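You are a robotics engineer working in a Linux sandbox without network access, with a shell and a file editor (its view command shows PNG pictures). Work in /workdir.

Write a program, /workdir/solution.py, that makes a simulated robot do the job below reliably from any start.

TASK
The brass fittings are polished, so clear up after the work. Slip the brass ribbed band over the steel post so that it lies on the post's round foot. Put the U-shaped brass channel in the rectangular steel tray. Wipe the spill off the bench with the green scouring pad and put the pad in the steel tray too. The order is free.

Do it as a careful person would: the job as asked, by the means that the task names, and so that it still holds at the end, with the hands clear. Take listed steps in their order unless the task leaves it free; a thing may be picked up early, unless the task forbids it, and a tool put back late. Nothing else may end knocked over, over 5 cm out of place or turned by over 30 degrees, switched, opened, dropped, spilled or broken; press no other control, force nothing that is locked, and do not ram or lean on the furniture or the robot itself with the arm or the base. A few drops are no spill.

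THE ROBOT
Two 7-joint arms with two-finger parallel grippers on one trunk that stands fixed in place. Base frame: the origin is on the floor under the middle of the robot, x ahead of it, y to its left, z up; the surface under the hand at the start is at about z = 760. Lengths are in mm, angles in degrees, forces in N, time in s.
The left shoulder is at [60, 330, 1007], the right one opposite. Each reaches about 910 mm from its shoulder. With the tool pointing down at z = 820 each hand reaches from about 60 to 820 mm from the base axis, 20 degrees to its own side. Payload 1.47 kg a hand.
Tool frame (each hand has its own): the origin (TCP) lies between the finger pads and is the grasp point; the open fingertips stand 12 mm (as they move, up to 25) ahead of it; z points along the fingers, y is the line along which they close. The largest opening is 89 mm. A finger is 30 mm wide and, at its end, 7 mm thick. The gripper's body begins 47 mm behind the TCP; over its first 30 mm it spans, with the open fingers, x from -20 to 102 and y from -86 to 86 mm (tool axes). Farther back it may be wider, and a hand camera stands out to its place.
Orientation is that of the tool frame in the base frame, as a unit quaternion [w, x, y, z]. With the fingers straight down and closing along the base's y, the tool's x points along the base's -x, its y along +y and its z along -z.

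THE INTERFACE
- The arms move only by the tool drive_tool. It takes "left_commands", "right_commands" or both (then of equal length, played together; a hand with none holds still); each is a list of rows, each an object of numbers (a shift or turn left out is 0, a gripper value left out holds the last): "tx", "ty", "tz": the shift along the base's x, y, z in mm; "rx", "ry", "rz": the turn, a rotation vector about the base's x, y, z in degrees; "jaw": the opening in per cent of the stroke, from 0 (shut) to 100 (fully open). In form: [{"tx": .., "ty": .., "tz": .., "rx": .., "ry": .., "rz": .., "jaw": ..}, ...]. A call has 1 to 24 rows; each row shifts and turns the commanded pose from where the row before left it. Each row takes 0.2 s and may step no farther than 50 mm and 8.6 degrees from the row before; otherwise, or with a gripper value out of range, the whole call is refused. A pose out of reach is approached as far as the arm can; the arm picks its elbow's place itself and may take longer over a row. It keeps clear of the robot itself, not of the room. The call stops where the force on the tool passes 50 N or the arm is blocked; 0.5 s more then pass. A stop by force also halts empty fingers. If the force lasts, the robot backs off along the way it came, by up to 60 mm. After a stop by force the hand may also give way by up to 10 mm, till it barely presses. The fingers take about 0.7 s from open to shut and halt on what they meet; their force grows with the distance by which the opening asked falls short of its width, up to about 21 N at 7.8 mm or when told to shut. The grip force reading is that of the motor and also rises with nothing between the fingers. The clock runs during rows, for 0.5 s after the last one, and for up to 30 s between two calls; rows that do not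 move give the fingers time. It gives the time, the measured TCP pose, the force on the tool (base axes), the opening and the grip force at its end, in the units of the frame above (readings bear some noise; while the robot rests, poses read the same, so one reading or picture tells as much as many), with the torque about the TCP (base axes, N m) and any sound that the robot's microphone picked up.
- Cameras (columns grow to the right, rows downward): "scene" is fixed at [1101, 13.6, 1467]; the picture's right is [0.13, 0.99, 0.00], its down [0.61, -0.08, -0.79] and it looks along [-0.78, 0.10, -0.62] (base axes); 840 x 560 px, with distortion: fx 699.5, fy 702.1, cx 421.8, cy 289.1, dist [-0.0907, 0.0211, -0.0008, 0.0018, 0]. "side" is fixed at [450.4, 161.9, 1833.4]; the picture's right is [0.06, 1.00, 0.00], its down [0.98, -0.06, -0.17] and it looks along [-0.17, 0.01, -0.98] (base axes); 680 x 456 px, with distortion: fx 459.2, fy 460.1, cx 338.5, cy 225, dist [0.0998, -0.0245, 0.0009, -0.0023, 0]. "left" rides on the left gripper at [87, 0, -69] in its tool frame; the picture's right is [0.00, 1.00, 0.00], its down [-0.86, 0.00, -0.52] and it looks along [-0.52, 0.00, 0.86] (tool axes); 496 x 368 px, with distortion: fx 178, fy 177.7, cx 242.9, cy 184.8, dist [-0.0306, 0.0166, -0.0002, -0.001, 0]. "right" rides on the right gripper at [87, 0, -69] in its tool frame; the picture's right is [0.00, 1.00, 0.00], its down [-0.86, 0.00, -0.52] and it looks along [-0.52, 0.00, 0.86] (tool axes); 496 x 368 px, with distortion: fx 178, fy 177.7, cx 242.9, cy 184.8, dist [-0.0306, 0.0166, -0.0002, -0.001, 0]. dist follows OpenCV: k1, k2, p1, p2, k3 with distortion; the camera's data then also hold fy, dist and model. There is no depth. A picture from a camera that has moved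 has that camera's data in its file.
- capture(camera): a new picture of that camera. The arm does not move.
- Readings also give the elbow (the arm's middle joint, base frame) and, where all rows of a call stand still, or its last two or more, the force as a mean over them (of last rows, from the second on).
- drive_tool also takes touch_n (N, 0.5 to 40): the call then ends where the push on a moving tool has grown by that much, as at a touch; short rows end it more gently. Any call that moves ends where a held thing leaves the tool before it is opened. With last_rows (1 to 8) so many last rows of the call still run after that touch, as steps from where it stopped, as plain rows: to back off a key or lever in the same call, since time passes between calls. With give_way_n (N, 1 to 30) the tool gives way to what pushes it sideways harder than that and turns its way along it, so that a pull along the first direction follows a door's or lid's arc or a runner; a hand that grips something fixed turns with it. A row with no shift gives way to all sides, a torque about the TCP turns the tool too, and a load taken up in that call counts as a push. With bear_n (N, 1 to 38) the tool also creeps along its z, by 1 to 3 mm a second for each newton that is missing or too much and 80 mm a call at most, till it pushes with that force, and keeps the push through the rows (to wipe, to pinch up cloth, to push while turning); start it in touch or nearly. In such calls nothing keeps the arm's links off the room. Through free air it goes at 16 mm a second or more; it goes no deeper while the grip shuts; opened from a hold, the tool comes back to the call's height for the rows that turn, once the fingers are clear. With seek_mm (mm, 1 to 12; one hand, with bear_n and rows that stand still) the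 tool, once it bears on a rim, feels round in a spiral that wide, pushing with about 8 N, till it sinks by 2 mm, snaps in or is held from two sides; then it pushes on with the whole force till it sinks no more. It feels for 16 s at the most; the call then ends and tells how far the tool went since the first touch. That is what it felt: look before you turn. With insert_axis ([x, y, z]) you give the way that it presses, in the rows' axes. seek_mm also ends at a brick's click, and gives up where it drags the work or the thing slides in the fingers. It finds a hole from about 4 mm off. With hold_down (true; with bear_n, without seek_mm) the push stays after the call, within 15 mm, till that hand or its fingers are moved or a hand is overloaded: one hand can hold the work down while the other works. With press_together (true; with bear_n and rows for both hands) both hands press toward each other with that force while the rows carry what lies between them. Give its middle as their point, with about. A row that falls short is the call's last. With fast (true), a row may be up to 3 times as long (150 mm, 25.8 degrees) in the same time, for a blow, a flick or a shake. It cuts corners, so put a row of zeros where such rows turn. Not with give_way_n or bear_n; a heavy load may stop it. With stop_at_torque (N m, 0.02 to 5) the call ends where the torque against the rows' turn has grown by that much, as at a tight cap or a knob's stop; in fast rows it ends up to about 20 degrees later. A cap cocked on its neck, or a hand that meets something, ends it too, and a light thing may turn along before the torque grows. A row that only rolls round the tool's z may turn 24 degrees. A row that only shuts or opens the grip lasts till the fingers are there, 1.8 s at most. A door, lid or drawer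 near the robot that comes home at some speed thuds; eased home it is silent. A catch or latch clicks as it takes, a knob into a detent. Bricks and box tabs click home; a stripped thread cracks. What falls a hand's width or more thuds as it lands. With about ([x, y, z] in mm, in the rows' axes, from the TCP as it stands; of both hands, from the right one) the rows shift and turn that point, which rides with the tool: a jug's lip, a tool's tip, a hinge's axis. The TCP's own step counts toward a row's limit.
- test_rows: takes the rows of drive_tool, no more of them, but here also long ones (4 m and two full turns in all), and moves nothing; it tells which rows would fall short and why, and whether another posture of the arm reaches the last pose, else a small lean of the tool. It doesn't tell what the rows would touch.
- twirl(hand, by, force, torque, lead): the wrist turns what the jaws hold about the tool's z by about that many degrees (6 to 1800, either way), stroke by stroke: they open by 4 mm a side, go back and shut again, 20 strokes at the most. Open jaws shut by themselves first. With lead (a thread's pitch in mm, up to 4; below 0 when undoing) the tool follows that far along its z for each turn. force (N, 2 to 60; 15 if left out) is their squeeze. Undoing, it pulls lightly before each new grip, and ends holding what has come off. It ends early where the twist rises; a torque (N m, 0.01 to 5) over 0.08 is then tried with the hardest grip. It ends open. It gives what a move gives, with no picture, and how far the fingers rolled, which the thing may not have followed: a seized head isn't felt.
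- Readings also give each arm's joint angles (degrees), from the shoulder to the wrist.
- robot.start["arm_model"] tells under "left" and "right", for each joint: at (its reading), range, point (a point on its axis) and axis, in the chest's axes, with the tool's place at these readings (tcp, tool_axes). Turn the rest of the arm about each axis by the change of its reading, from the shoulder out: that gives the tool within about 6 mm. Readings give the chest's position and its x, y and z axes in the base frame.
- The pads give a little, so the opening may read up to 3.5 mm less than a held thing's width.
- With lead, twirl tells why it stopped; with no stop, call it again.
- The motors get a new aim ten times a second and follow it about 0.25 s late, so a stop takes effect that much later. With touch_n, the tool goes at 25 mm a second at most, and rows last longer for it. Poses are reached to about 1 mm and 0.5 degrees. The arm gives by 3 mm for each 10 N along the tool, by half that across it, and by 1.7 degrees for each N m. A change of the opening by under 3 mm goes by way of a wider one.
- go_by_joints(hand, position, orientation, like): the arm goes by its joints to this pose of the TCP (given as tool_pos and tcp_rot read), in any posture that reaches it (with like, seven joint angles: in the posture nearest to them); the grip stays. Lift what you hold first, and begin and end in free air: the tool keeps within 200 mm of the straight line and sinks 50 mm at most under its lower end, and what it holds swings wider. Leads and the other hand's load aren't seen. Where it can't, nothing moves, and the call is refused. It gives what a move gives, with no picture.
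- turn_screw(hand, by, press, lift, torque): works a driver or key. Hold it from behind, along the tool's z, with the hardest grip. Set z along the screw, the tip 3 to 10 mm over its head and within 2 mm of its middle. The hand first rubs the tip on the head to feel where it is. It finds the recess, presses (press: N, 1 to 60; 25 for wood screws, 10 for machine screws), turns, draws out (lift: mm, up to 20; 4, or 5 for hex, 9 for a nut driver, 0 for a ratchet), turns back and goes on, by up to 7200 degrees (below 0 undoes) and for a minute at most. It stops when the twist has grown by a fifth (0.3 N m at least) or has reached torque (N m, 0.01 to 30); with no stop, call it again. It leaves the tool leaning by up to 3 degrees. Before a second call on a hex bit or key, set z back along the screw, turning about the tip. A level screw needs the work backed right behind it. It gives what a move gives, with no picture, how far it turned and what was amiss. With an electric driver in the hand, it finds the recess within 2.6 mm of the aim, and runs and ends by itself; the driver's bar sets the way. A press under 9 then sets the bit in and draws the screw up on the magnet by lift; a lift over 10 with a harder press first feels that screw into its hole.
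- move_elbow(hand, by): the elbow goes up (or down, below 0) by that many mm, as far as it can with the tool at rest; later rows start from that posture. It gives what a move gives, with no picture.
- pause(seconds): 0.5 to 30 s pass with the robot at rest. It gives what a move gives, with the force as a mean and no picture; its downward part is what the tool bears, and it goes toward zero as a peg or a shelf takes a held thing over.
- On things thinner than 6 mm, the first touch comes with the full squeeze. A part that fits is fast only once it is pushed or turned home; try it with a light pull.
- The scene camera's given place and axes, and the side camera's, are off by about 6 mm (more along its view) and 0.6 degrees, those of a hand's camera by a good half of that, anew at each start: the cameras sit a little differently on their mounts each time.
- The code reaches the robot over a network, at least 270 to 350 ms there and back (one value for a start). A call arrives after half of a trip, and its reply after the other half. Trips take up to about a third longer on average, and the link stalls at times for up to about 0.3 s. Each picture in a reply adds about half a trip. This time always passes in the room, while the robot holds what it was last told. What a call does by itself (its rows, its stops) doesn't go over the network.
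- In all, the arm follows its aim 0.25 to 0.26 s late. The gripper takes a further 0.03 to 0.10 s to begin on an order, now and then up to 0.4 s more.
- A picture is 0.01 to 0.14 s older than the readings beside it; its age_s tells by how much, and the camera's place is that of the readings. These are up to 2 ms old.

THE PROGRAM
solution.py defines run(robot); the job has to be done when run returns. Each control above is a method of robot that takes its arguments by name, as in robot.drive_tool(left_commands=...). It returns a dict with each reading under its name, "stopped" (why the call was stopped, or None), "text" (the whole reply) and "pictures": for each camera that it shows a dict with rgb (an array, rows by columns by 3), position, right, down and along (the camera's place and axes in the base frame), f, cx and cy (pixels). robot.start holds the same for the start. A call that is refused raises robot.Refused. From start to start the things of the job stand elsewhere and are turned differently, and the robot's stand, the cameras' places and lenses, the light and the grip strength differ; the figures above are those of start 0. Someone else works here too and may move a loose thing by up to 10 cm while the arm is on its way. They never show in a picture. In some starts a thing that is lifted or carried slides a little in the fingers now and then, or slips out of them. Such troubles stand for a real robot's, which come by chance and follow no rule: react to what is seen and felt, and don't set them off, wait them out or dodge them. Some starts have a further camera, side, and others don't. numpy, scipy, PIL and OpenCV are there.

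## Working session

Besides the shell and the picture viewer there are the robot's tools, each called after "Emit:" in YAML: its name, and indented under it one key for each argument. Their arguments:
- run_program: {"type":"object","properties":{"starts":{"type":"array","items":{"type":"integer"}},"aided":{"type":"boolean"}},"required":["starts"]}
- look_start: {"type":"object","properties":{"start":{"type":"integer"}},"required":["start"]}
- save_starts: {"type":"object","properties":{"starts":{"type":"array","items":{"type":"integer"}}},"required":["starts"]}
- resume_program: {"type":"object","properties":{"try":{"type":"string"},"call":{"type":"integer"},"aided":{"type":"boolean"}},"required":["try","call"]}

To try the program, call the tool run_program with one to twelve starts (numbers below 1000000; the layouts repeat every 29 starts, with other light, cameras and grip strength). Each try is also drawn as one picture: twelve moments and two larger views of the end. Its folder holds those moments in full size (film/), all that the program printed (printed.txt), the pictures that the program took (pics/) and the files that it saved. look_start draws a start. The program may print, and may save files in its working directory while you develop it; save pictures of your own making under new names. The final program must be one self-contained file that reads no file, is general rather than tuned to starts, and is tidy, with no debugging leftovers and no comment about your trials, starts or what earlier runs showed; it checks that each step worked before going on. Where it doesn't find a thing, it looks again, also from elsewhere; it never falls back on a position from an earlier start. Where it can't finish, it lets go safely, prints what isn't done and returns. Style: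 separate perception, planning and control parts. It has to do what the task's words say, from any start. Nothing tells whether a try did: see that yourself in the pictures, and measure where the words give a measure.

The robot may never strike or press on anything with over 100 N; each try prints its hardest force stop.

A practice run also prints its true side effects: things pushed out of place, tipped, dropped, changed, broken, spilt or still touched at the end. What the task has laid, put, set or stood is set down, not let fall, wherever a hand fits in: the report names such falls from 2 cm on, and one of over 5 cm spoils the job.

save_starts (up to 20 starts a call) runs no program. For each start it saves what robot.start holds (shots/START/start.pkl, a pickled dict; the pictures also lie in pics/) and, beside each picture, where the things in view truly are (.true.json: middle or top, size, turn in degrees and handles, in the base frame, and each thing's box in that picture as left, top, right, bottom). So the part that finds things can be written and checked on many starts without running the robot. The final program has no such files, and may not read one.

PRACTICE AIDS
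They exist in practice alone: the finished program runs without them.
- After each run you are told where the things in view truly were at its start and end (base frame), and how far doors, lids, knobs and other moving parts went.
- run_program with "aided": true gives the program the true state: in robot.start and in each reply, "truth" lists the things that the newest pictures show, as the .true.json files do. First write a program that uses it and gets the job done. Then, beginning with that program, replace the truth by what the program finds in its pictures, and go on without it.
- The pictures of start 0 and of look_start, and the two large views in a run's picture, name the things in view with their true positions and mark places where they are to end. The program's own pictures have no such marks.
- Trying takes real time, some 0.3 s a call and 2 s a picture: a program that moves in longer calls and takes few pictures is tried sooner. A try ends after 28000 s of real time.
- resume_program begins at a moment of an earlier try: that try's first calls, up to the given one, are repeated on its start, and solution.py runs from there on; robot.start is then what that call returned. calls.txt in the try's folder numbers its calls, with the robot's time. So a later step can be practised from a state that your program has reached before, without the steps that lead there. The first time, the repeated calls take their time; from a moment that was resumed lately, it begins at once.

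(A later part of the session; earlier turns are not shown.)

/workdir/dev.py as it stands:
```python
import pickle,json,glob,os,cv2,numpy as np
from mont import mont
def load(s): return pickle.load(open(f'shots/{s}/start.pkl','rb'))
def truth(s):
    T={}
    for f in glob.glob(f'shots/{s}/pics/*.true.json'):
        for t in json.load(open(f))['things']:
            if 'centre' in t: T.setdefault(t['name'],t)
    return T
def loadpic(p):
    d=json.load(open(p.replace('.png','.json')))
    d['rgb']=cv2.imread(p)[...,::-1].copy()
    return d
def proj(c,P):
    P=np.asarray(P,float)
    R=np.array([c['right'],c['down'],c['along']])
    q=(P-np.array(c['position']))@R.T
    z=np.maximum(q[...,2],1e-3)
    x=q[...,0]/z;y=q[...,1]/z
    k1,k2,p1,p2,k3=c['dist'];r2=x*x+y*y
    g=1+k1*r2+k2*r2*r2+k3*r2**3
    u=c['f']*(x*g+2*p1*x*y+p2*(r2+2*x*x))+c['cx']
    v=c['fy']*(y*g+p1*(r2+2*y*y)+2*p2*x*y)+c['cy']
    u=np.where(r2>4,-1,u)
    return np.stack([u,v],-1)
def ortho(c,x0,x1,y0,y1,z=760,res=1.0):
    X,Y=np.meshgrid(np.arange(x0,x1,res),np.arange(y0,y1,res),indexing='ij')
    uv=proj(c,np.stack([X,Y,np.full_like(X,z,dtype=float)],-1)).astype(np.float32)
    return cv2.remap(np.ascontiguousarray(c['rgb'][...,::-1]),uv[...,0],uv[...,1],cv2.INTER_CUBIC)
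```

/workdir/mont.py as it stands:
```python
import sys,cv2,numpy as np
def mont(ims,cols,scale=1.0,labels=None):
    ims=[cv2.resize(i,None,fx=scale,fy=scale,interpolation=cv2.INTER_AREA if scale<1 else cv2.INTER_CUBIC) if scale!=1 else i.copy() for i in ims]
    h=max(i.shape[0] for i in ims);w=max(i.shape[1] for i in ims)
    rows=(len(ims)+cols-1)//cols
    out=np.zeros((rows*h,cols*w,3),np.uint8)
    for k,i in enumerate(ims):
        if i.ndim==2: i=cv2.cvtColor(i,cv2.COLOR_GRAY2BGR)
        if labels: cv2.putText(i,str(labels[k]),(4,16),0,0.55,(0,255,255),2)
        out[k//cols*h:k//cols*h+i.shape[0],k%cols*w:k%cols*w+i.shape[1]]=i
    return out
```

View /workdir/viz/o.png

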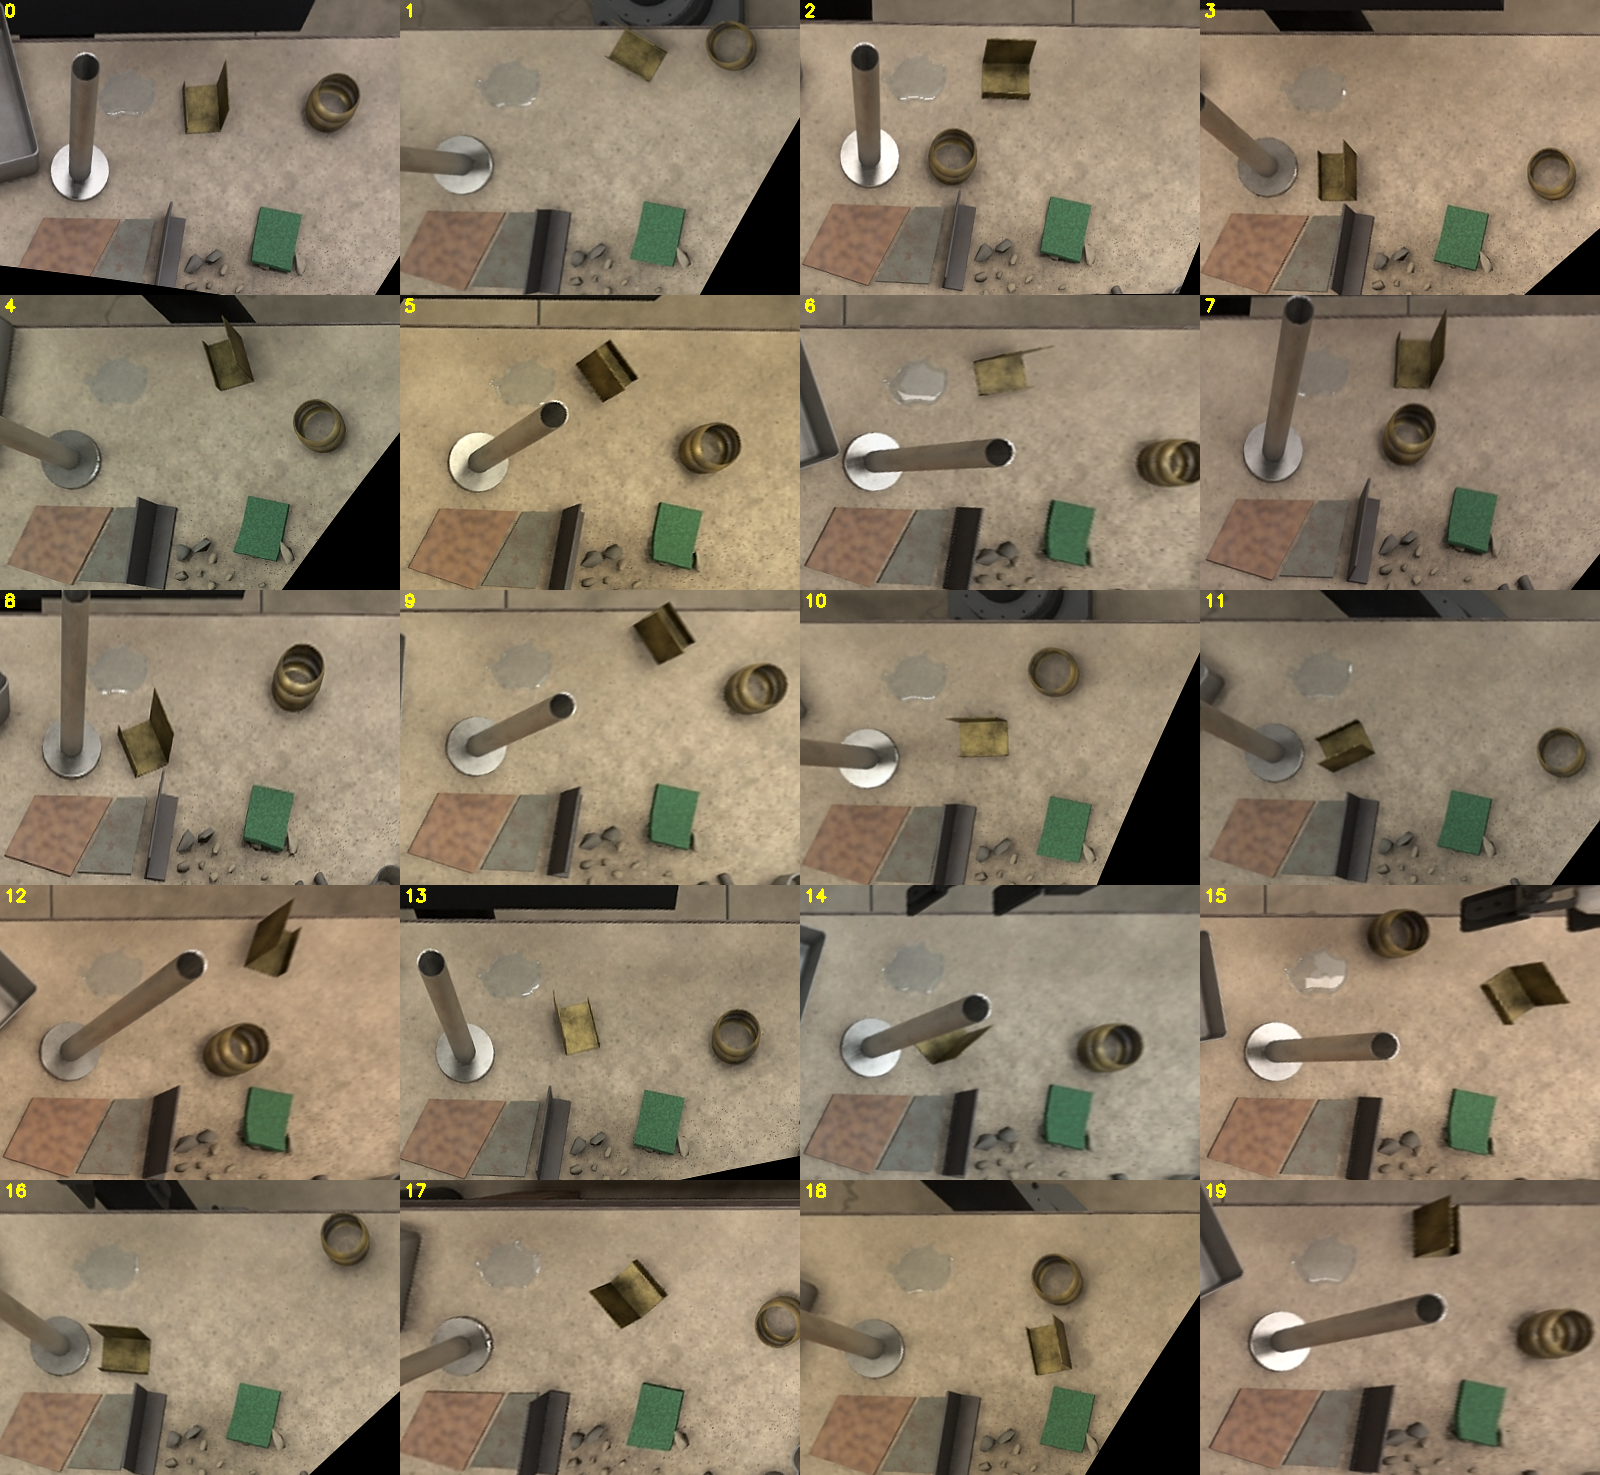

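View /workdir/viz/z.png

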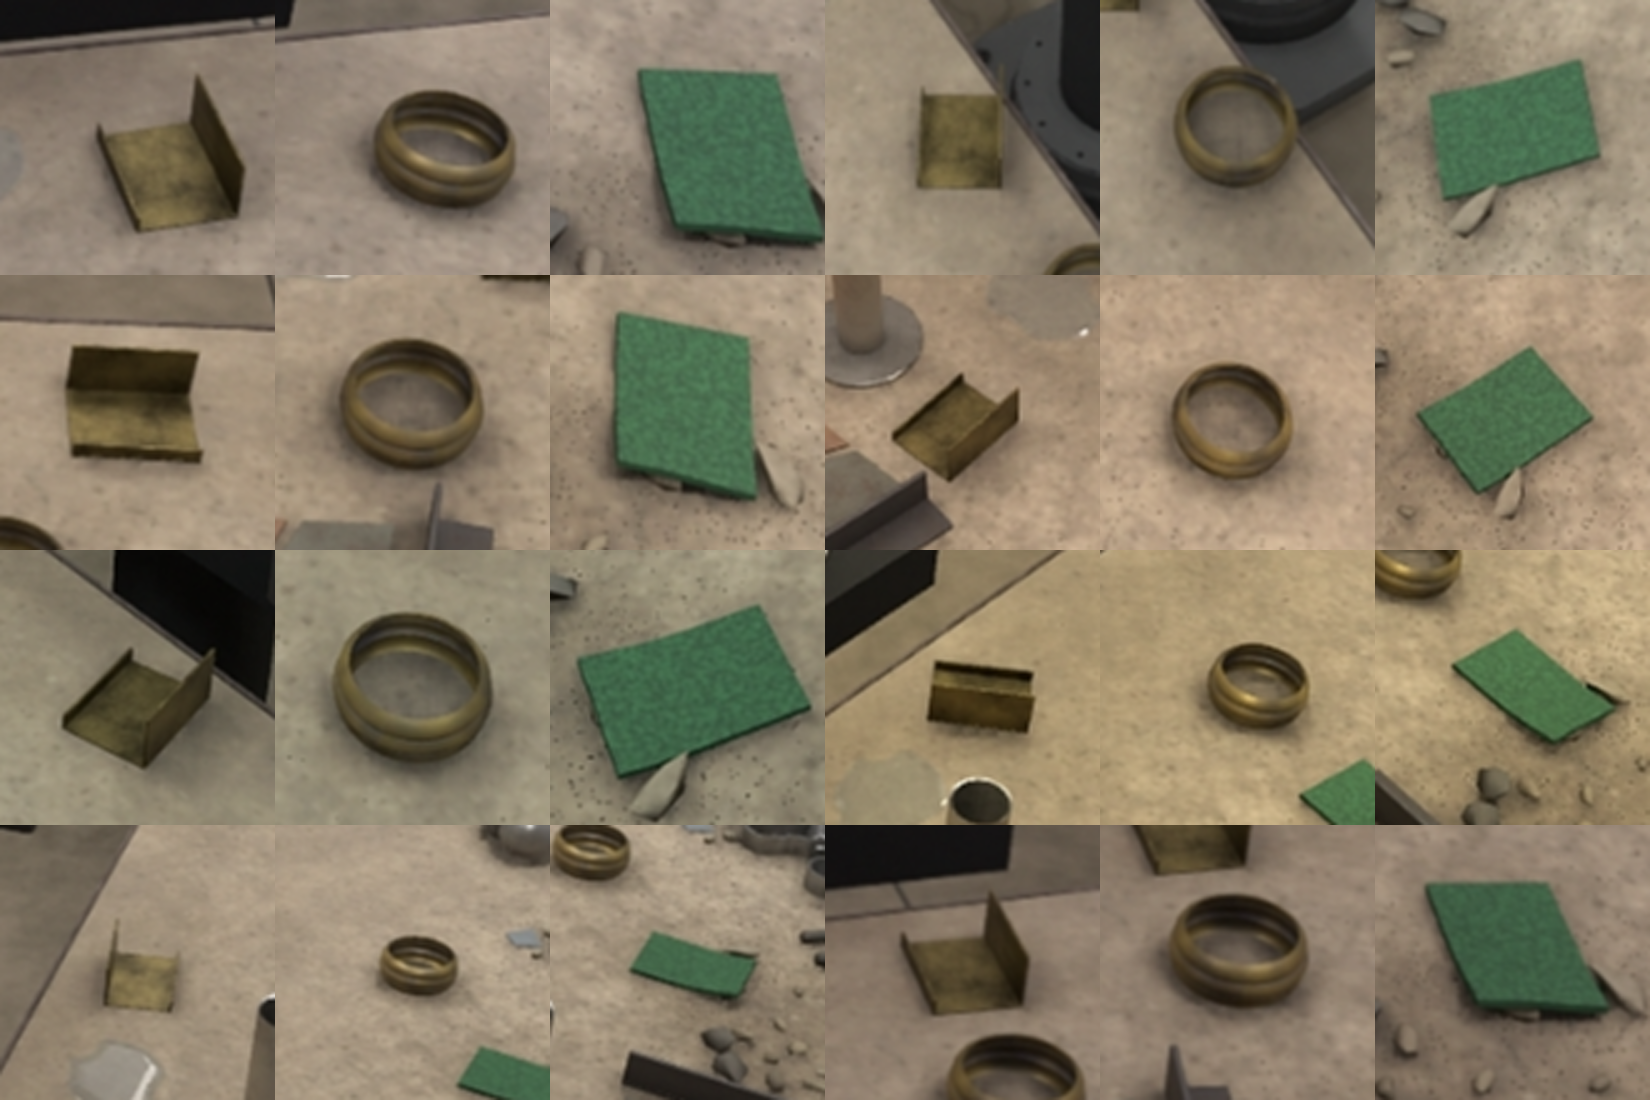

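```bash
cd /workdir; cat > base.py <<'E'
import numpy as np, cv2, pickle, os, time
from scipy.spatial.transform import Rotation as Rot
DOWN=Rot.from_quat([0,1,0,0])
def ori(yaw=0,tilt=0,roll=0):
    return Rot.from_euler('z',yaw,degrees=True)*Rot.from_euler('y',-tilt,degrees=True)*Rot.from_euler('x',roll,degrees=True)*DOWN
class X:
    def __init__(s,robot):
        s.r=robot; s.st=dict(robot.start); s.n=0
    def upd(s,rep):
        s.st.update(rep); return rep
    def pose(s,h='left'):
        q=s.st[h+'_tcp_rot']
        return np.array(s.st[h+'_tool_pos'],float),Rot.from_quat([q[1],q[2],q[3],q[0]])
    def rows(s,h,p,R,jaw=None,step=45,astep=8):
        p0,R0=s.pose(h)
        d=np.array(p,float)-p0; w=np.degrees(((R or R0)*R0.inv()).as_rotvec()) if R is not None else np.zeros(3)
        n=int(max(1,np.ceil(np.linalg.norm(d)/step),np.ceil(np.linalg.norm(w)/astep)))
        row=dict(zip(['tx','ty','tz','rx','ry','rz'],[float(v) for v in np.r_[d,w]/n]))
        if jaw is not None: row['jaw']=jaw
        return [row]*n
    def drive(s,h,rows,**k):
        for i in range(0,len(rows),24):
            rep=s.upd(s.r.drive_tool(**{h+'_commands':rows[i:i+24]},**k))
            if rep['stopped']: break
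        s.show(h,rep); return rep
    def show(s,h,rep):
        print('t',rep['time'],h,rep[h+'_tool_pos'],rep[h+'_tcp_rot'],'F',rep[h+'_wrist_force'],'op',rep[h+'_opening'],'gf',rep[h+'_grasp_force'],'J',rep[h+'_joint angles'],'stop',rep['stopped'],list(rep.get('pictures',{})))
    def go(s,p,R=None,jaw=None,h='left',step=45,**k):
        p0,R0=s.pose(h)
        return s.drive(h,s.rows(h,p,R0 if R is None else R,jaw,step),**k)
    def jaw(s,j,h='left',**k):
        return s.drive(h,[{'jaw':j}],**k)
    def cap(s,c,tag=''):
        rep=s.upd(s.r.capture(camera=c))
        pickle.dump(rep,open(f'cap_{s.n:02d}_{c}_{tag}.pkl','wb')); s.n+=1
        return rep['pictures'][c]
    def truth(s,name):
        for t in s.r.start['truth']:
            if t['name']==name and 'centre' in t: return t
E
cat > body.py <<'E'
def run(robot):
    print(os.getcwd(), os.path.exists('/workdir/base.py'))
    print(type(robot.start.get('truth')), str(robot.start.get('truth'))[:400])
    x=X(robot)
    rep=x.go([300,-480,1100],h='right')
    print(rep['text']); print(rep.keys())
    cam=robot.start['pictures']['scene']
    print(robot.test_rows(left_commands=[{'tx':200,'ty':-300,'tz':100,'rz':90}]))
    x.go([700,70,1080],ori(90))
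    x.go([700,70,1080],ori(83,0,35))
    x.cap('scene','open')
    x.cap('left','open')
    x.jaw(0)
    x.cap('scene','shut')
    x.cap('left','shut')
    x.jaw(50)
    x.cap('left','half')
    x.jaw(100)
    x.go([700,70,1080],ori(0,35,0))
    x.cap('scene','front')
    x.jaw(0)
    x.cap('scene','frontshut')
    x.jaw(100)
    x.go([450,400,1050],ori(0))
    for tag,p in [('band',(399,459)),('chan',(393,247)),('pad',(620,369))]:
        x.go([p[0],p[1],880],ori(0))
        x.cap('left',tag)
    x.go([400,400,900],ori(0))
    x.go([399,459,830],ori(0,30))
    x.cap('left','bandtilt')
    x.go([400,400,1000],ori(0))
    x.go([400,150,1000],ori(0))
    x.cap('left','spill')
    x.go([400,150,900],ori(0))
    x.cap('left','spill2')
    x.go([400,150,1000],ori(0))
    x.go([500,40,1000],ori(0))
    x.cap('left','post')
    x.go([400,-150,1000],ori(0))
    x.cap('left','tray')
E
cat base.py body.py > solution.py
```

```text
(no output)
```

Emit:
run_program:
  starts: [0]
  aided: true

```text
start 0: the program ran to its end; ended at 53 s after 37 calls; force stops 0; side effects: none; picture: runs/002_start0/film.png
truly, at the start (base frame, mm): brass ribbed band middle [399.0, 459.0, 775.0], turned 39.0 degrees; ring post top [500.0, 40.0, 766.0], turned -90.0 degrees; brass channel middle [393.0, 247.0, 780.0], turned 4.0 degrees; steel tray middle [397.0, -144.0, 780.0], turned 14.0 degrees; scouring pad middle [620.0, 369.0, 765.0]; steel tray top [397.0, -144.0, 764.0], turned -76.0 degrees; ring post middle [500.0, 40.0, 843.0], turned -90.0 degrees; rusty plate middle [646.0, 18.0, 761.0], turned -90.0 degrees; stone chip middle [659.0, 408.0, 765.0], turned -161.0 degrees; stone chip middle [658.0, 344.0, 763.0], turned -125.0 degrees; stone chip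 middle [648.0, 265.0, 767.0], turned -33.0 degrees; scrap plate middle [646.0, 108.0, 761.0], turned -90.0 degrees; stone chip middle [668.0, 282.0, 764.0], turned -17.0 degrees; stone chip middle [617.0, 617.0, 763.0], turned 69.0 degrees; stone chip middle [660.0, 230.0, 768.0], turned -59.0 degrees; stone chip middle [715.0, 365.0, 762.0], turned -72.0 degrees
truly, at the end (base frame, mm): brass ribbed band middle [399.0, 459.0, 775.0], turned 39.0 degrees; ring post top [500.0, 40.0, 766.0], turned -90.0 degrees; brass channel middle [393.0, 247.0, 780.0], turned 4.0 degrees; steel tray middle [397.0, -144.0, 780.0], turned 14.0 degrees; scouring pad middle [620.0, 369.0, 765.0]; steel tray top [397.0, -144.0, 764.0], turned -76.0 degrees; ring post middle [500.0, 40.0, 843.0], turned -90.0 degrees; rusty plate middle [646.0, 18.0, 761.0], turned -90.0 degrees; scrap plate middle [646.0, 108.0, 761.0], turned -90.0 degrees; angle iron middle [649.0, 191.0, 777.0], turned 171.0 degrees; stone chip middle [660.0, 230.0, 768.0], turned -59.0 degrees; cement flake middle [776.0, 50.0, 762.0], turned 13.0 degrees; cement flake middle [743.0, 149.0, 762.0], turned -1.0 degrees; stone chip middle [648.0, 265.0, 767.0], turned -33.0 degrees; stone chip middle [699.0, 227.0, 765.0], turned -80.0 degrees; stone chip middle [783.0, 123.0, 764.0], turned -67.0 degrees
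, 0.002] F [-0.5, -0.2, -0.5] op 88.3 gf 0.2 J [-133.9, -86.5, 36.8, 85.7, 89.5, 143.3, 175.5] stop None []
t 17.2 left [557.4, 253.1, 1092.8] [0.027, -0.286, 0.958, 0.003] F [0.0, -0.1, 0.1] op 88.3 gf 0.0 J [-128.1, -85.0, 40.8, 86.7, 87.6, 136.2, 175.5] stop None []
t 19.4 left [557.1, 252.4, 1093.3] [0.028, -0.285, 0.958, 0.003] F [0.8, -0.3, 0.5] op 0.0 gf 14.3 J [-128.0, -85.0, 40.7, 86.7, 87.6, 136.2, 175.5] stop None []
t 21.8 left [557.1, 252.4, 1093.3] [0.028, -0.285, 0.958, 0.003] F [0.5, 0.4, 1.0] op 89.1 gf 0.1 J [-128.0, -85.0, 40.7, 86.7, 87.6, 136.2, 175.5] stop None []
t 23.7 left [449.6, 404.4, 1046.1] [0.0, -0.001, 1.0, -0.004] F [-0.1, -0.1, -0.2] op 89.1 gf 0.1 J [-131.7, -90.5, 43.7, 111.9, 69.5, 132.8, 108.7] stop None []
t 26.3 left [400.4, 455.5, 883.1] [0.001, -0.001, 1.0, 0.002] F [0.1, 0.4, 1.0] op 89.1 gf 0.0 J [-116.9, -96.0, 66.9, 138.6, 76.3, 109.4, 103.4] stop None []
t 29.6 left [393.1, 251.9, 877.8] [0.001, -0.001, 1.0, 0.002] F [-0.1, 0.1, -0.4] op 89.1 gf 0.0 J [-79.7, -95.7, 67.2, 142.7, 74.9, 107.9, 136.4] stop None []
t 32.1 left [617.2, 365.5, 884.2] [-0.004, 0.003, 1.0, 0.0] F [0.1, -0.5, 0.5] op 89.1 gf 0.0 J [-127.1, -83.7, 77.3, 96.5, 81.8, 102.0, 134.4] stop None []
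t 34.7 left [400.5, 398.3, 895.6] [0.003, -0.002, 1.0, -0.001] F [0.8, -0.1, -0.2] op 89.1 gf 0.2 J [-103.6, -89.0, 65.9, 140.8, 70.7, 104.1, 113.2] stop None []
t 37.1 left [400.7, 458.5, 832.3] [0.255, 0.004, 0.967, -0.002] F [1.2, -0.5, -1.2] op 89.1 gf 0.0 J [-81.1, -30.3, 65.3, 161.5, 92.2, 33.2, 85.1] stop None []
t 40.1 left [402.1, 400.7, 1001.2] [0.004, 0.0, 1.0, 0.005] F [0.3, -0.2, -0.5] op 89.1 gf 0.0 J [-81.2, -48.4, 52.3, 133.0, 36.4, 82.5, 134.6] stop None []
t 42.9 left [396.2, 151.6, 996.6] [-0.002, -0.002, 1.0, -0.002] F [1.1, 0.5, -0.7] op 89.1 gf 0.2 J [-62.5, -63.1, 60.3, 125.7, 51.3, 95.7, 162.9] stop None []
t 45.6 left [401.7, 148.5, 902.0] [0.0, -0.001, 1.0, -0.002] F [0.3, 0.8, 0.2] op 89.1 gf 0.0 J [-62.3, -66.5, 72.2, 134.4, 61.3, 85.5, 160.8] stop None []
t 47.8 left [396.7, 150.5, 1000.1] [-0.001, 0.003, 1.0, 0.003] F [0.3, -0.1, 0.0] op 89.1 gf 0.0 J [-62.4, -62.8, 60.3, 124.9, 50.6, 95.7, 162.9] stop None []
t 50.2 left [501.6, 43.4, 1001.2] [0.001, -0.002, 1.0, -0.001] F [-0.6, 0.4, 0.3] op 89.1 gf 0.1 J [-84.8, -61.5, 77.2, 94.7, 60.3, 98.7, 175.1] stop None []
t 52.2 left [473.1, -9.2, 999.9] [0.003, 0.001, 1.0, 0.001] F [0.0, -0.4, -0.1] op 89.1 gf 0.1 J [-94.6, -91.8, 50.7, 91.1, 91.3, 128.9, 175.3] stop None []
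```

```bash
cd /workdir; ls runs/002_start0 runs/002_start0/*/; cat runs/002_start0/printed.txt | head -40; head -12 runs/002_start0/calls.txt | cut -c1-300
```

```text
runs/002_start0:
calls.txt
cap_00_scene_open.pkl
cap_01_left_open.pkl
cap_02_scene_shut.pkl
cap_03_left_shut.pkl
cap_04_left_half.pkl
cap_05_scene_front.pkl
cap_06_scene_frontshut.pkl
cap_07_left_band.pkl
cap_08_left_chan.pkl
cap_09_left_pad.pkl
cap_10_left_bandtilt.pkl
cap_11_left_spill.pkl
cap_12_left_spill2.pkl
cap_13_left_post.pkl
cap_14_left_tray.pkl
film
film.png
pics
printed.txt
solution.py

runs/002_start0/film/:
00_0s.png
01_7s.png
02_8s.png
03_12s.png
04_17s.png
05_18s.png
06_27s.png
07_32s.png
08_38s.png
09_43s.png
10_50s.png
11_53s.png

runs/002_start0/pics/:
000_left.json
000_left.png
000_right.json
000_right.png
000_scene.json
000_scene.png
000_side.json
000_side.png
006_scene.json
006_scene.png
007_left.json
007_left.png
009_scene.json
009_scene.png
010_left.json
010_left.png
012_left.json
012_left.png
016_scene.json
016_scene.png
018_scene.json
018_scene.png
023_left.json
023_left.png
025_left.json
025_left.png
028_left.json
028_left.png
031_left.json
031_left.png
036_left.json
036_left.png
038_left.json
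038_left.png
042_left.json
042_left.png
044_left.json
044_left.png
/workdir/runs/002_start0 True
<class 'list'> [{'name': 'brass ribbed band', 'centre': [399.0, 459.0, 775.0], 'size': [82.0, 80.0, 29.0], 'yaw': 39.0, 'tilt': 0, 'foot_top_z': [760.0, 789.0]}, {'name': 'ring post', 'top': [500.0, 40.0, 766.0], 'size': [100.0, 100.0], 'yaw': -90.0}, {'name': 'brass channel', 'centre': [393.0, 247.0, 780.0], 'size': [80.0, 60.0, 40.0], 'yaw': 4.0, 'tilt': 0, 'foot_top_z': [760.0, 800.0]}, {'name': 'steel tray',
t 3.8 right [299.4, -480.8, 1099.7] [0.0, 0.0, 1.0, 0.0] F [-0.2, 0.5, -0.1] op 88.8 gf 0.0 J [42.6, -59.8, -38.0, 124.6, -33.6, 106.0, -169.2] stop None []
time: 3.8
left_tool_pos: [433.1, 414.4, 1106.7]
left_tcp_rot: [0.0, 0.0, 1.0, 0.0]
left_wrist_force: [-0.3, -0.3, 0.3]
left_torque: [-0.03, -0.03, -0.01]
left_opening: 88.8
left_grasp_force: 0.0
left_joint angles: [-59.2, -23.6, 36.2, 111.9, 13.7, 87.6, 154.0]
left_elbow: [47.6, 247.1, 1290.7]
right_tool_pos: [299.4, -480.8, 1099.7]
right_tcp_rot: [0.0, 0.0, 1.0, 0.0]
right_wrist_force: [-0.2, 0.5, -0.1]
right_torque: [-0.02, 0.0, 0.02]
right_opening: 88.8
right_grasp_force: 0.0
right_joint angles: [42.6, -59.8, -38.0, 124.6, -33.6, 106.0, -169.2]
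right_elbow: [-90.4, -509.7, 1187.1]
right joints allow a turn about the tool's z of: [360.0, -50.0]
chest position: [-0.1, 0.1, 1006.9]
chest axes: [[1.0, 0.0, 0.0], [0.0, 1.0, 0.0], [0.0, 0.0, 1.0]]
dict_keys(['stopped', 'text', 'time', 'left_tool_pos', 'left_tcp_rot', 'left_wrist_force', 'left_torque', 'left_opening', 'left_grasp_force', 'left_joint angles', 'left_elbow', 'right_tool_pos', 'right_tcp_rot', 'right_wrist_force', 'right_torque', 'right_opening', 'right_grasp_force', 'right_joint angles', 'right_elbow', "right joints allow a turn about the tool's z of", 'chest position', 'chest axes', 'truth', 'pictures'])
{'stopped': None, 'text': 'left hand would fall short: row 1 (row 1: joint 7 at its end (1 is at the shoulder); short by 209.0 mm and 50.0 degrees; no clear posture reaches the last pose from here; it does with the tool turned by [0.0, -30.0, 0.0] degrees about the base axes)', 'left hand would fall short': 'row 1 (row 1: joint 7 at its end (1 is at the shoulder); short by 209.0 mm and 50.0 degrees; no clear posture reaches the last pose from here; it does with the tool turned by [0.0, -30.0, 0.0] degrees about the base axes)', 'truth': [{'name': 'brass ribbed band', 'centre': [399.0, 459.0, 775.0], 'size': [82.0, 80.0, 29.0], 'yaw': 39.0, 'tilt': 0, 'foot_top_z': [760.0, 789.0]}, {'name': 'ring post', 'top': [500.0, 40.0, 766.0], 'size': [100.0, 100.0], 'yaw': -90.0}, {'name': 'brass channel', 'centre': [393.0, 247.0, 780.0], 'size': [80.0, 60.0, 40.0], 'yaw': 4.0, 'tilt': 0, 'foot_top_z': [760.0, 800.0]}, {'name': 'steel tray', 'centre': [397.0, -144.0, 780.0], 'size': [260.0, 180.0, 40.0], 'yaw': 14.0, 'tilt': 0, 'foot_top_z': [760.0, 800.0]}, {'name': 'scouring pad', 'centre': [620.0, 369.0, 765.0], 'corners': [[676.0, 393.0, 767.0], [578.0, 413.0,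 764.0], [564.0, 345.0, 764.0], [661.0, 324.0, 773.0]], 'top_z': 773.0}, {'name': 'steel tray', 'top': [397.0, -144.0, 764.0], 'size': [150.0, 230.0], 'yaw': -76.0}, {'name': 'stone chip', 'centre': [659.0, 408.0, 765.0], 'size': [40.0, 16.0, 9.0], 'yaw': -161.0, 'tilt': 1, 'foot_top_z': [760.0, 769.0]}, {'name': 'stone chip', 'centre': [658.0, 344.0, 763.0], 'size': [34.0, 14.0, 7.0], 'yaw': -125.0, 'tilt': 5, 'foot_top_z': [759.0, 768.0]}, {'name': 'stone chip', 'centre': [648.0, 265.0, 767.0], 'size': [30.0, 22.0, 14.0], 'yaw': -33.0, 'tilt': 0, 'foot_top_z': [760.0, 774.0]}, {'name': 'stone chip', 'centre': [668.0, 282.0, 764.0], 'size': [20.0, 12.0, 8.0], 'yaw': -17.0, 'tilt': 11, 'foot_top_z': [758.0, 770.0]}, {'name': 'stone chip', 'centre': [617.0, 617.0, 763.0], 'size': [16.0, 12.0, 7.0], 'yaw': 69.0, 'tilt': 0, 'foot_top_z': [760.0, 767.0]}, {'name': 'stone chip', 'centre': [660.0, 230.0, 768.0], 'size': [34.0, 26.0, 16.0], 'yaw': -59.0, 'tilt': 0, 'foot_top_z': [760.0, 776.0]}, {'name': 'stone chip', 'centre': [715.0, 365.0, 762.0], 'size': [12.0, 9.0, 5.0], 'yaw': -72.0, 'tilt': 0, 'foot_top_z': [760.0, 765.0]}, {'name': 'stone chip', 'centre': [701.0, 308.0, 763.0], 'size': [16.0, 10.0, 6.0], 'yaw': -40.0, 'tilt': 0, 'foot_top_z': [760.0, 766.0]}, {'name': 'wire brush', 'centre': [500.0, -700.0, 780.0], 'size': [266.0, 30.0, 40.0], 'yaw': 0.0, 'tilt': 0, 'foot_top_z': [760.0, 800.0], 'handles': [[424.0, -700.0, 793.0]]}], 'pictures': {}}
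t 7.0 left [542.9, 271.4, 1096.1] [-0.001, -0.314, 0.949, 0.0] F [-0.1, -0.2, 0.4] op 88.8 gf 0.1 J [-129.2, -82.6, 42.3, 86.0, 83.3, 137.9, 175.2] stop None []
t 8.0 left [543.7, 270.5, 1095.9] [-0.001, -0.318, 0.948, 0.003] F [1.0, 0.0, -1.3] op 88.8 gf 0.1 J [-133.9, -86.5, 36.6, 85.6, 89.5, 143.5, 175.4] stop None []
t 11.6 left [544.4, 271.0, 1094.7] [-0.001, -0.318, 0.948, 0.002] F [-0.1, 0.1, -0.3] op 0.0 gf 17.1 J [-133.9, -86.5, 36.8, 85.7, 89.5, 143.3, 175.5] stop None []
t 14.1 left [544.4, 271.0, 1094.7] [-0.001, -0.318, 0.948, 0.002] F [0.0, -0.3, -0.4] op 44.0 gf 0.1 J [-133.9, -86.5, 36.8, 85.7, 89.5, 143.3, 175.5] stop None []
t 16.1 left [544.4, 271.0, 1094.7] [-0.001, -0.318, 0.948, 0.002] F [-0.5, -0.2, -0.5] op 88.3 gf 0.2 J [-133.9, -86.5, 36.8, 85.7, 89.5, 143.3, 175.5] stop None []
t 17.2 left [557.4, 253.1, 1092.8] [0.027, -0.286, 0.958, 0.003] F [0.0, -0.1, 0.1] op 88.3 gf 0.0 J [-128.1, -85.0, 40.8, 86.7, 87.6, 136.2, 175.5] stop None []
t 19.4 left [557.1, 252.4, 1093.3] [0.028, -0.285, 0.958, 0.003] F [0.8, -0.3, 0.5] op 0.0 gf 14.3 J [-128.0, -85.0, 40.7, 86.7, 87.6, 136.2, 175.5] stop None []
t 21.8 left [557.1, 252.4, 1093.3] [0.028, -0.285, 0.958, 0.003] F [0.5, 0.4, 1.0] op 89.1 gf 0.1 J [-128.0, -85.0, 40.7, 86.7, 87.6, 136.2, 175.5] stop None []
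t 23.7 left [449.6, 404.4, 1046.1] [0.0, -0.001, 1.0, -0.004] F [-0.1, -0.1, -0.2] op 89.1 gf 0.1 J [-131.7, -90.5, 43.7, 111.9, 69.5, 132.8, 108.7] stop None []
t 26.3 left [400.4, 455.5, 883.1] [0.001, -0.001, 1.0, 0.002] F [0.1, 0.4, 1.0] op 89.1 gf 0.0 J [-116.9, -96.0, 66.9, 138.6, 76.3, 109.4, 103.4] stop None []
t 29.6 left [393.1, 251.9, 877.8] [0.001, -0.001, 1.0, 0.002] F [-0.1, 0.1, -0.4] op 89.1 gf 0.0 J [-79.7, -95.7, 67.2, 142.7, 74.9, 107.9, 136.4] stop None []
t 32.1 left [617.2, 365.5, 884.2] [-0.004, 0.003, 1.0, 0.0] F [0.1, -0.5, 0.5] op 89.1 gf 0.0 J [-127.1, -83.7, 77.3, 96.5, 81.8, 102.0, 134.4] stop None []
t 34.7 left [400.5, 398.3, 895.6] [0.003, -0.002, 1.0, -0.001] F [0.8, -0.1, -0.2] op 89.1 gf 0.2 J [-103.6, -89.0, 65.9, 140.8, 70.7, 104.1, 113.2] stop None []
t 37.1 left [400.7, 458.5, 832.3] [0.255, 0.004, 0.967, -0.002] F [1.2, -0.5, -1.2] op 89.1 gf 0.0 J [-81.1, -30.3, 65.3, 161.5, 92.2, 33.2, 85.1] stop None []
t 40.1 left [402.1, 400.7, 1001.2] [0.004, 0.0, 1.0, 0.005] F [0.3, -0.2, -0.5] op 89.1 gf 0.0 J [-81.2, -48.4, 52.3, 133.0, 36.4, 82.5, 134.6] stop None []
1 3.8 s drive_tool
2 4.2 s test_rows
3 7.0 s drive_tool
4 8.0 s drive_tool
5 8.4 s capture
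6 9.0 s capture
7 11.6 s drive_tool
8 11.9 s capture
9 12.5 s capture
10 14.1 s drive_tool
11 14.5 s capture
12 16.1 s drive_tool
```

View /workdir/runs/002_start0/film.png

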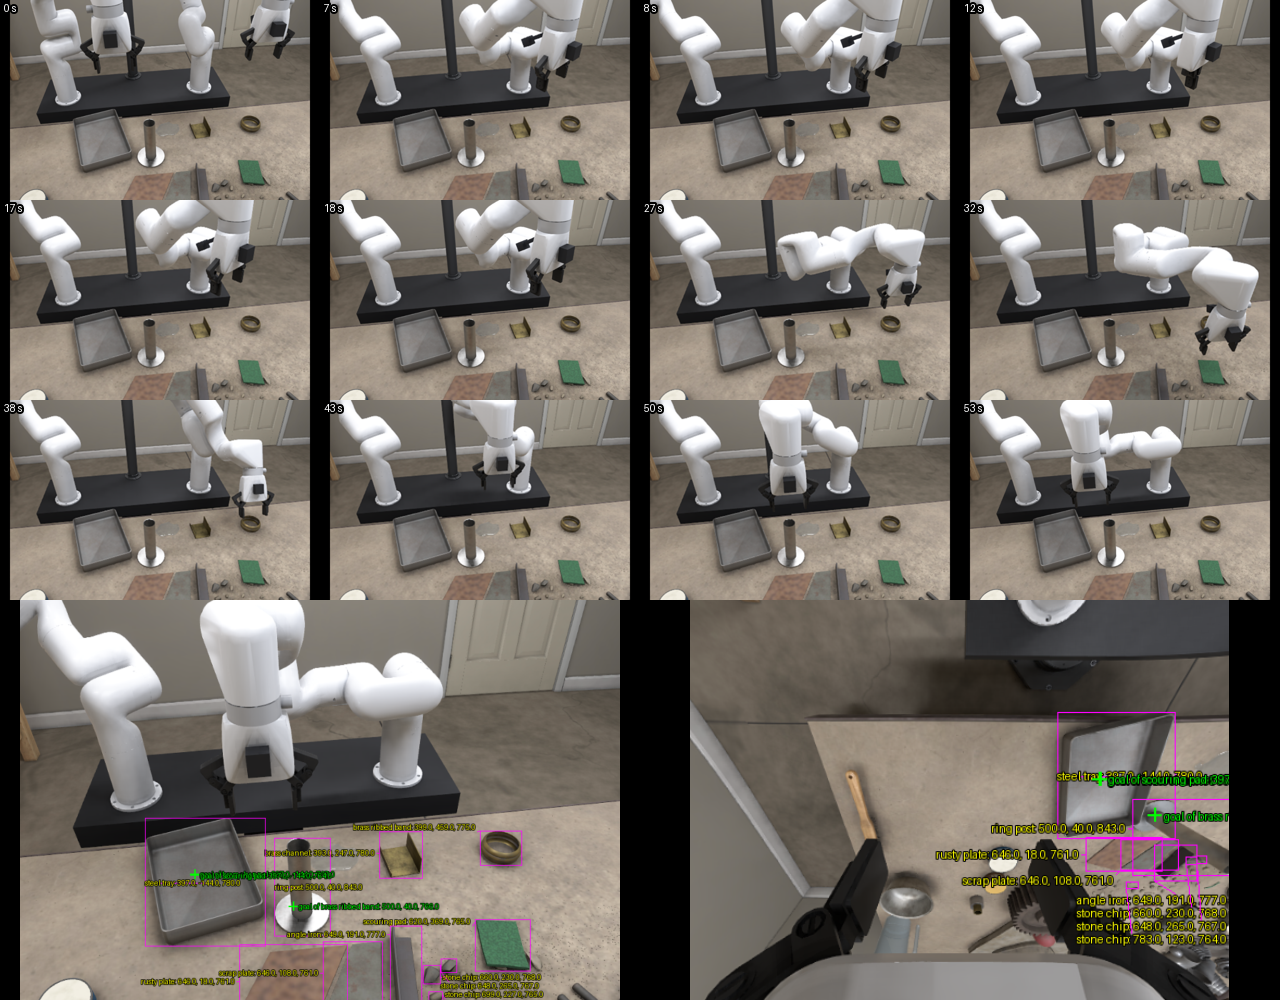

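```bash
cd /workdir; python3 -c "
from dev import *
ims=[]
for f in sorted(glob.glob('runs/002_start0/cap_*.pkl')):
    r=pickle.load(open(f,'rb'))
    print(os.path.basename(f),r['time'],r['left_tool_pos'],r['left_tcp_rot'],list(r['pictures']))
    if 'left' in r['pictures']: ims.append(r['pictures']['left']['rgb'][...,::-1])
cv2.imwrite('viz/a.png',mont(ims[:1]+ims[1:],3,1.15))
"
```

```text
Traceback (most recent call last):
  File "<string>", line 6, in <module>
    print(os.path.basename(f),r['time'],r['left_tool_pos'],r['left_tcp_rot'],list(r['pictures']))
                              ~^^^^^^^^
KeyError: 'time'
```

View /workdir/viz/a.png

```text
The path /workdir/viz/a.png does not exist. Please provide a valid path.
```

```bash
cd /workdir; python3 -c "
from dev import *
ims=[]
for f in sorted(glob.glob('runs/002_start0/cap_*.pkl')):
    r=pickle.load(open(f,'rb'))
    c=list(r['pictures'].values())[0]
    print(os.path.basename(f),list(r),r['text'][:200],c['position'],c['along'],c['right'])
    if 'left' in r['pictures']: ims.append(r['pictures']['left']['rgb'][...,::-1])
cv2.imwrite('viz/a.png',mont(ims[:1]+ims[1:],3,1.15))
"
```

```text
cap_00_scene_open.pkl ['stopped', 'text', 'taken', 'truth', 'pictures'] taken [1101.    13.6 1467. ] [-0.7795  0.1016 -0.6182] [0.1292 0.9916 0.    ]
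cap_01_left_open.pkl ['stopped', 'text', 'taken', 'truth', 'pictures'] taken [ 474.5  217.4 1165.8] [ 0.4093  0.3142 -0.8566] [-0.6048  0.7963  0.003 ]
cap_02_scene_shut.pkl ['stopped', 'text', 'taken', 'truth', 'pictures'] taken [1101.    13.6 1467. ] [-0.7795  0.1016 -0.6182] [0.1292 0.9916 0.    ]
cap_03_left_shut.pkl ['stopped', 'text', 'taken', 'truth', 'pictures'] taken [ 475.4  218.3 1164.9] [ 0.4094  0.3144 -0.8565] [-0.6046  0.7965  0.0033]
cap_04_left_half.pkl ['stopped', 'text', 'taken', 'truth', 'pictures'] taken [ 475.4  218.3 1164.9] [ 0.4094  0.3143 -0.8565] [-0.6046  0.7965  0.0033]
cap_05_scene_front.pkl ['stopped', 'text', 'taken', 'truth', 'pictures'] taken [1101.    13.6 1467. ] [-0.7795  0.1016 -0.6182] [0.1292 0.9916 0.    ]
cap_06_scene_frontshut.pkl ['stopped', 'text', 'taken', 'truth', 'pictures'] taken [1101.    13.6 1467. ] [-0.7795  0.1016 -0.6182] [0.1292 0.9916 0.    ]
cap_07_left_band.pkl ['stopped', 'text', 'taken', 'truth', 'pictures'] taken [313.4 455.1 953.1] [ 0.5184  0.0046 -0.8551] [-0.0025  1.      0.0039]
cap_08_left_chan.pkl ['stopped', 'text', 'taken', 'truth', 'pictures'] taken [306.1 251.4 947.8] [ 0.5185  0.0042 -0.8551] [-0.0027  1.      0.0034]
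cap_09_left_pad.pkl ['stopped', 'text', 'taken', 'truth', 'pictures'] taken [529.7 365.9 954.6] [ 0.5139 -0.0043 -0.8578] [ 0.0037  1.     -0.0028]
cap_10_left_bandtilt.pkl ['stopped', 'text', 'taken', 'truth', 'pictures'] taken [291.  459.  850.1] [ 0.8719 -0.0035 -0.4897] [4.2e-03 1.0e+00 2.0e-04]
cap_11_left_spill.pkl ['stopped', 'text', 'taken', 'truth', 'pictures'] taken [ 309.4  151.5 1066.7] [ 0.5143 -0.0015 -0.8575] [-0.0049  1.     -0.0047]
cap_12_left_spill2.pkl ['stopped', 'text', 'taken', 'truth', 'pictures'] taken [315.  148.4 972.2] [ 0.5176 -0.001  -0.8556] [-0.0032  1.     -0.0031]
cap_13_left_post.pkl ['stopped', 'text', 'taken', 'truth', 'pictures'] taken [ 414.7   42.8 1071.1] [ 5.190e-01  5.000e-04 -8.548e-01] [-0.0054  1.     -0.0028]
cap_14_left_tray.pkl ['stopped', 'text', 'taken', 'truth', 'pictures'] taken [ 385.9   -9.2 1069.4] [ 5.203e-01 -7.000e-04 -8.541e-01] [ 5.e-04  1.e+00 -4.e-04]
```

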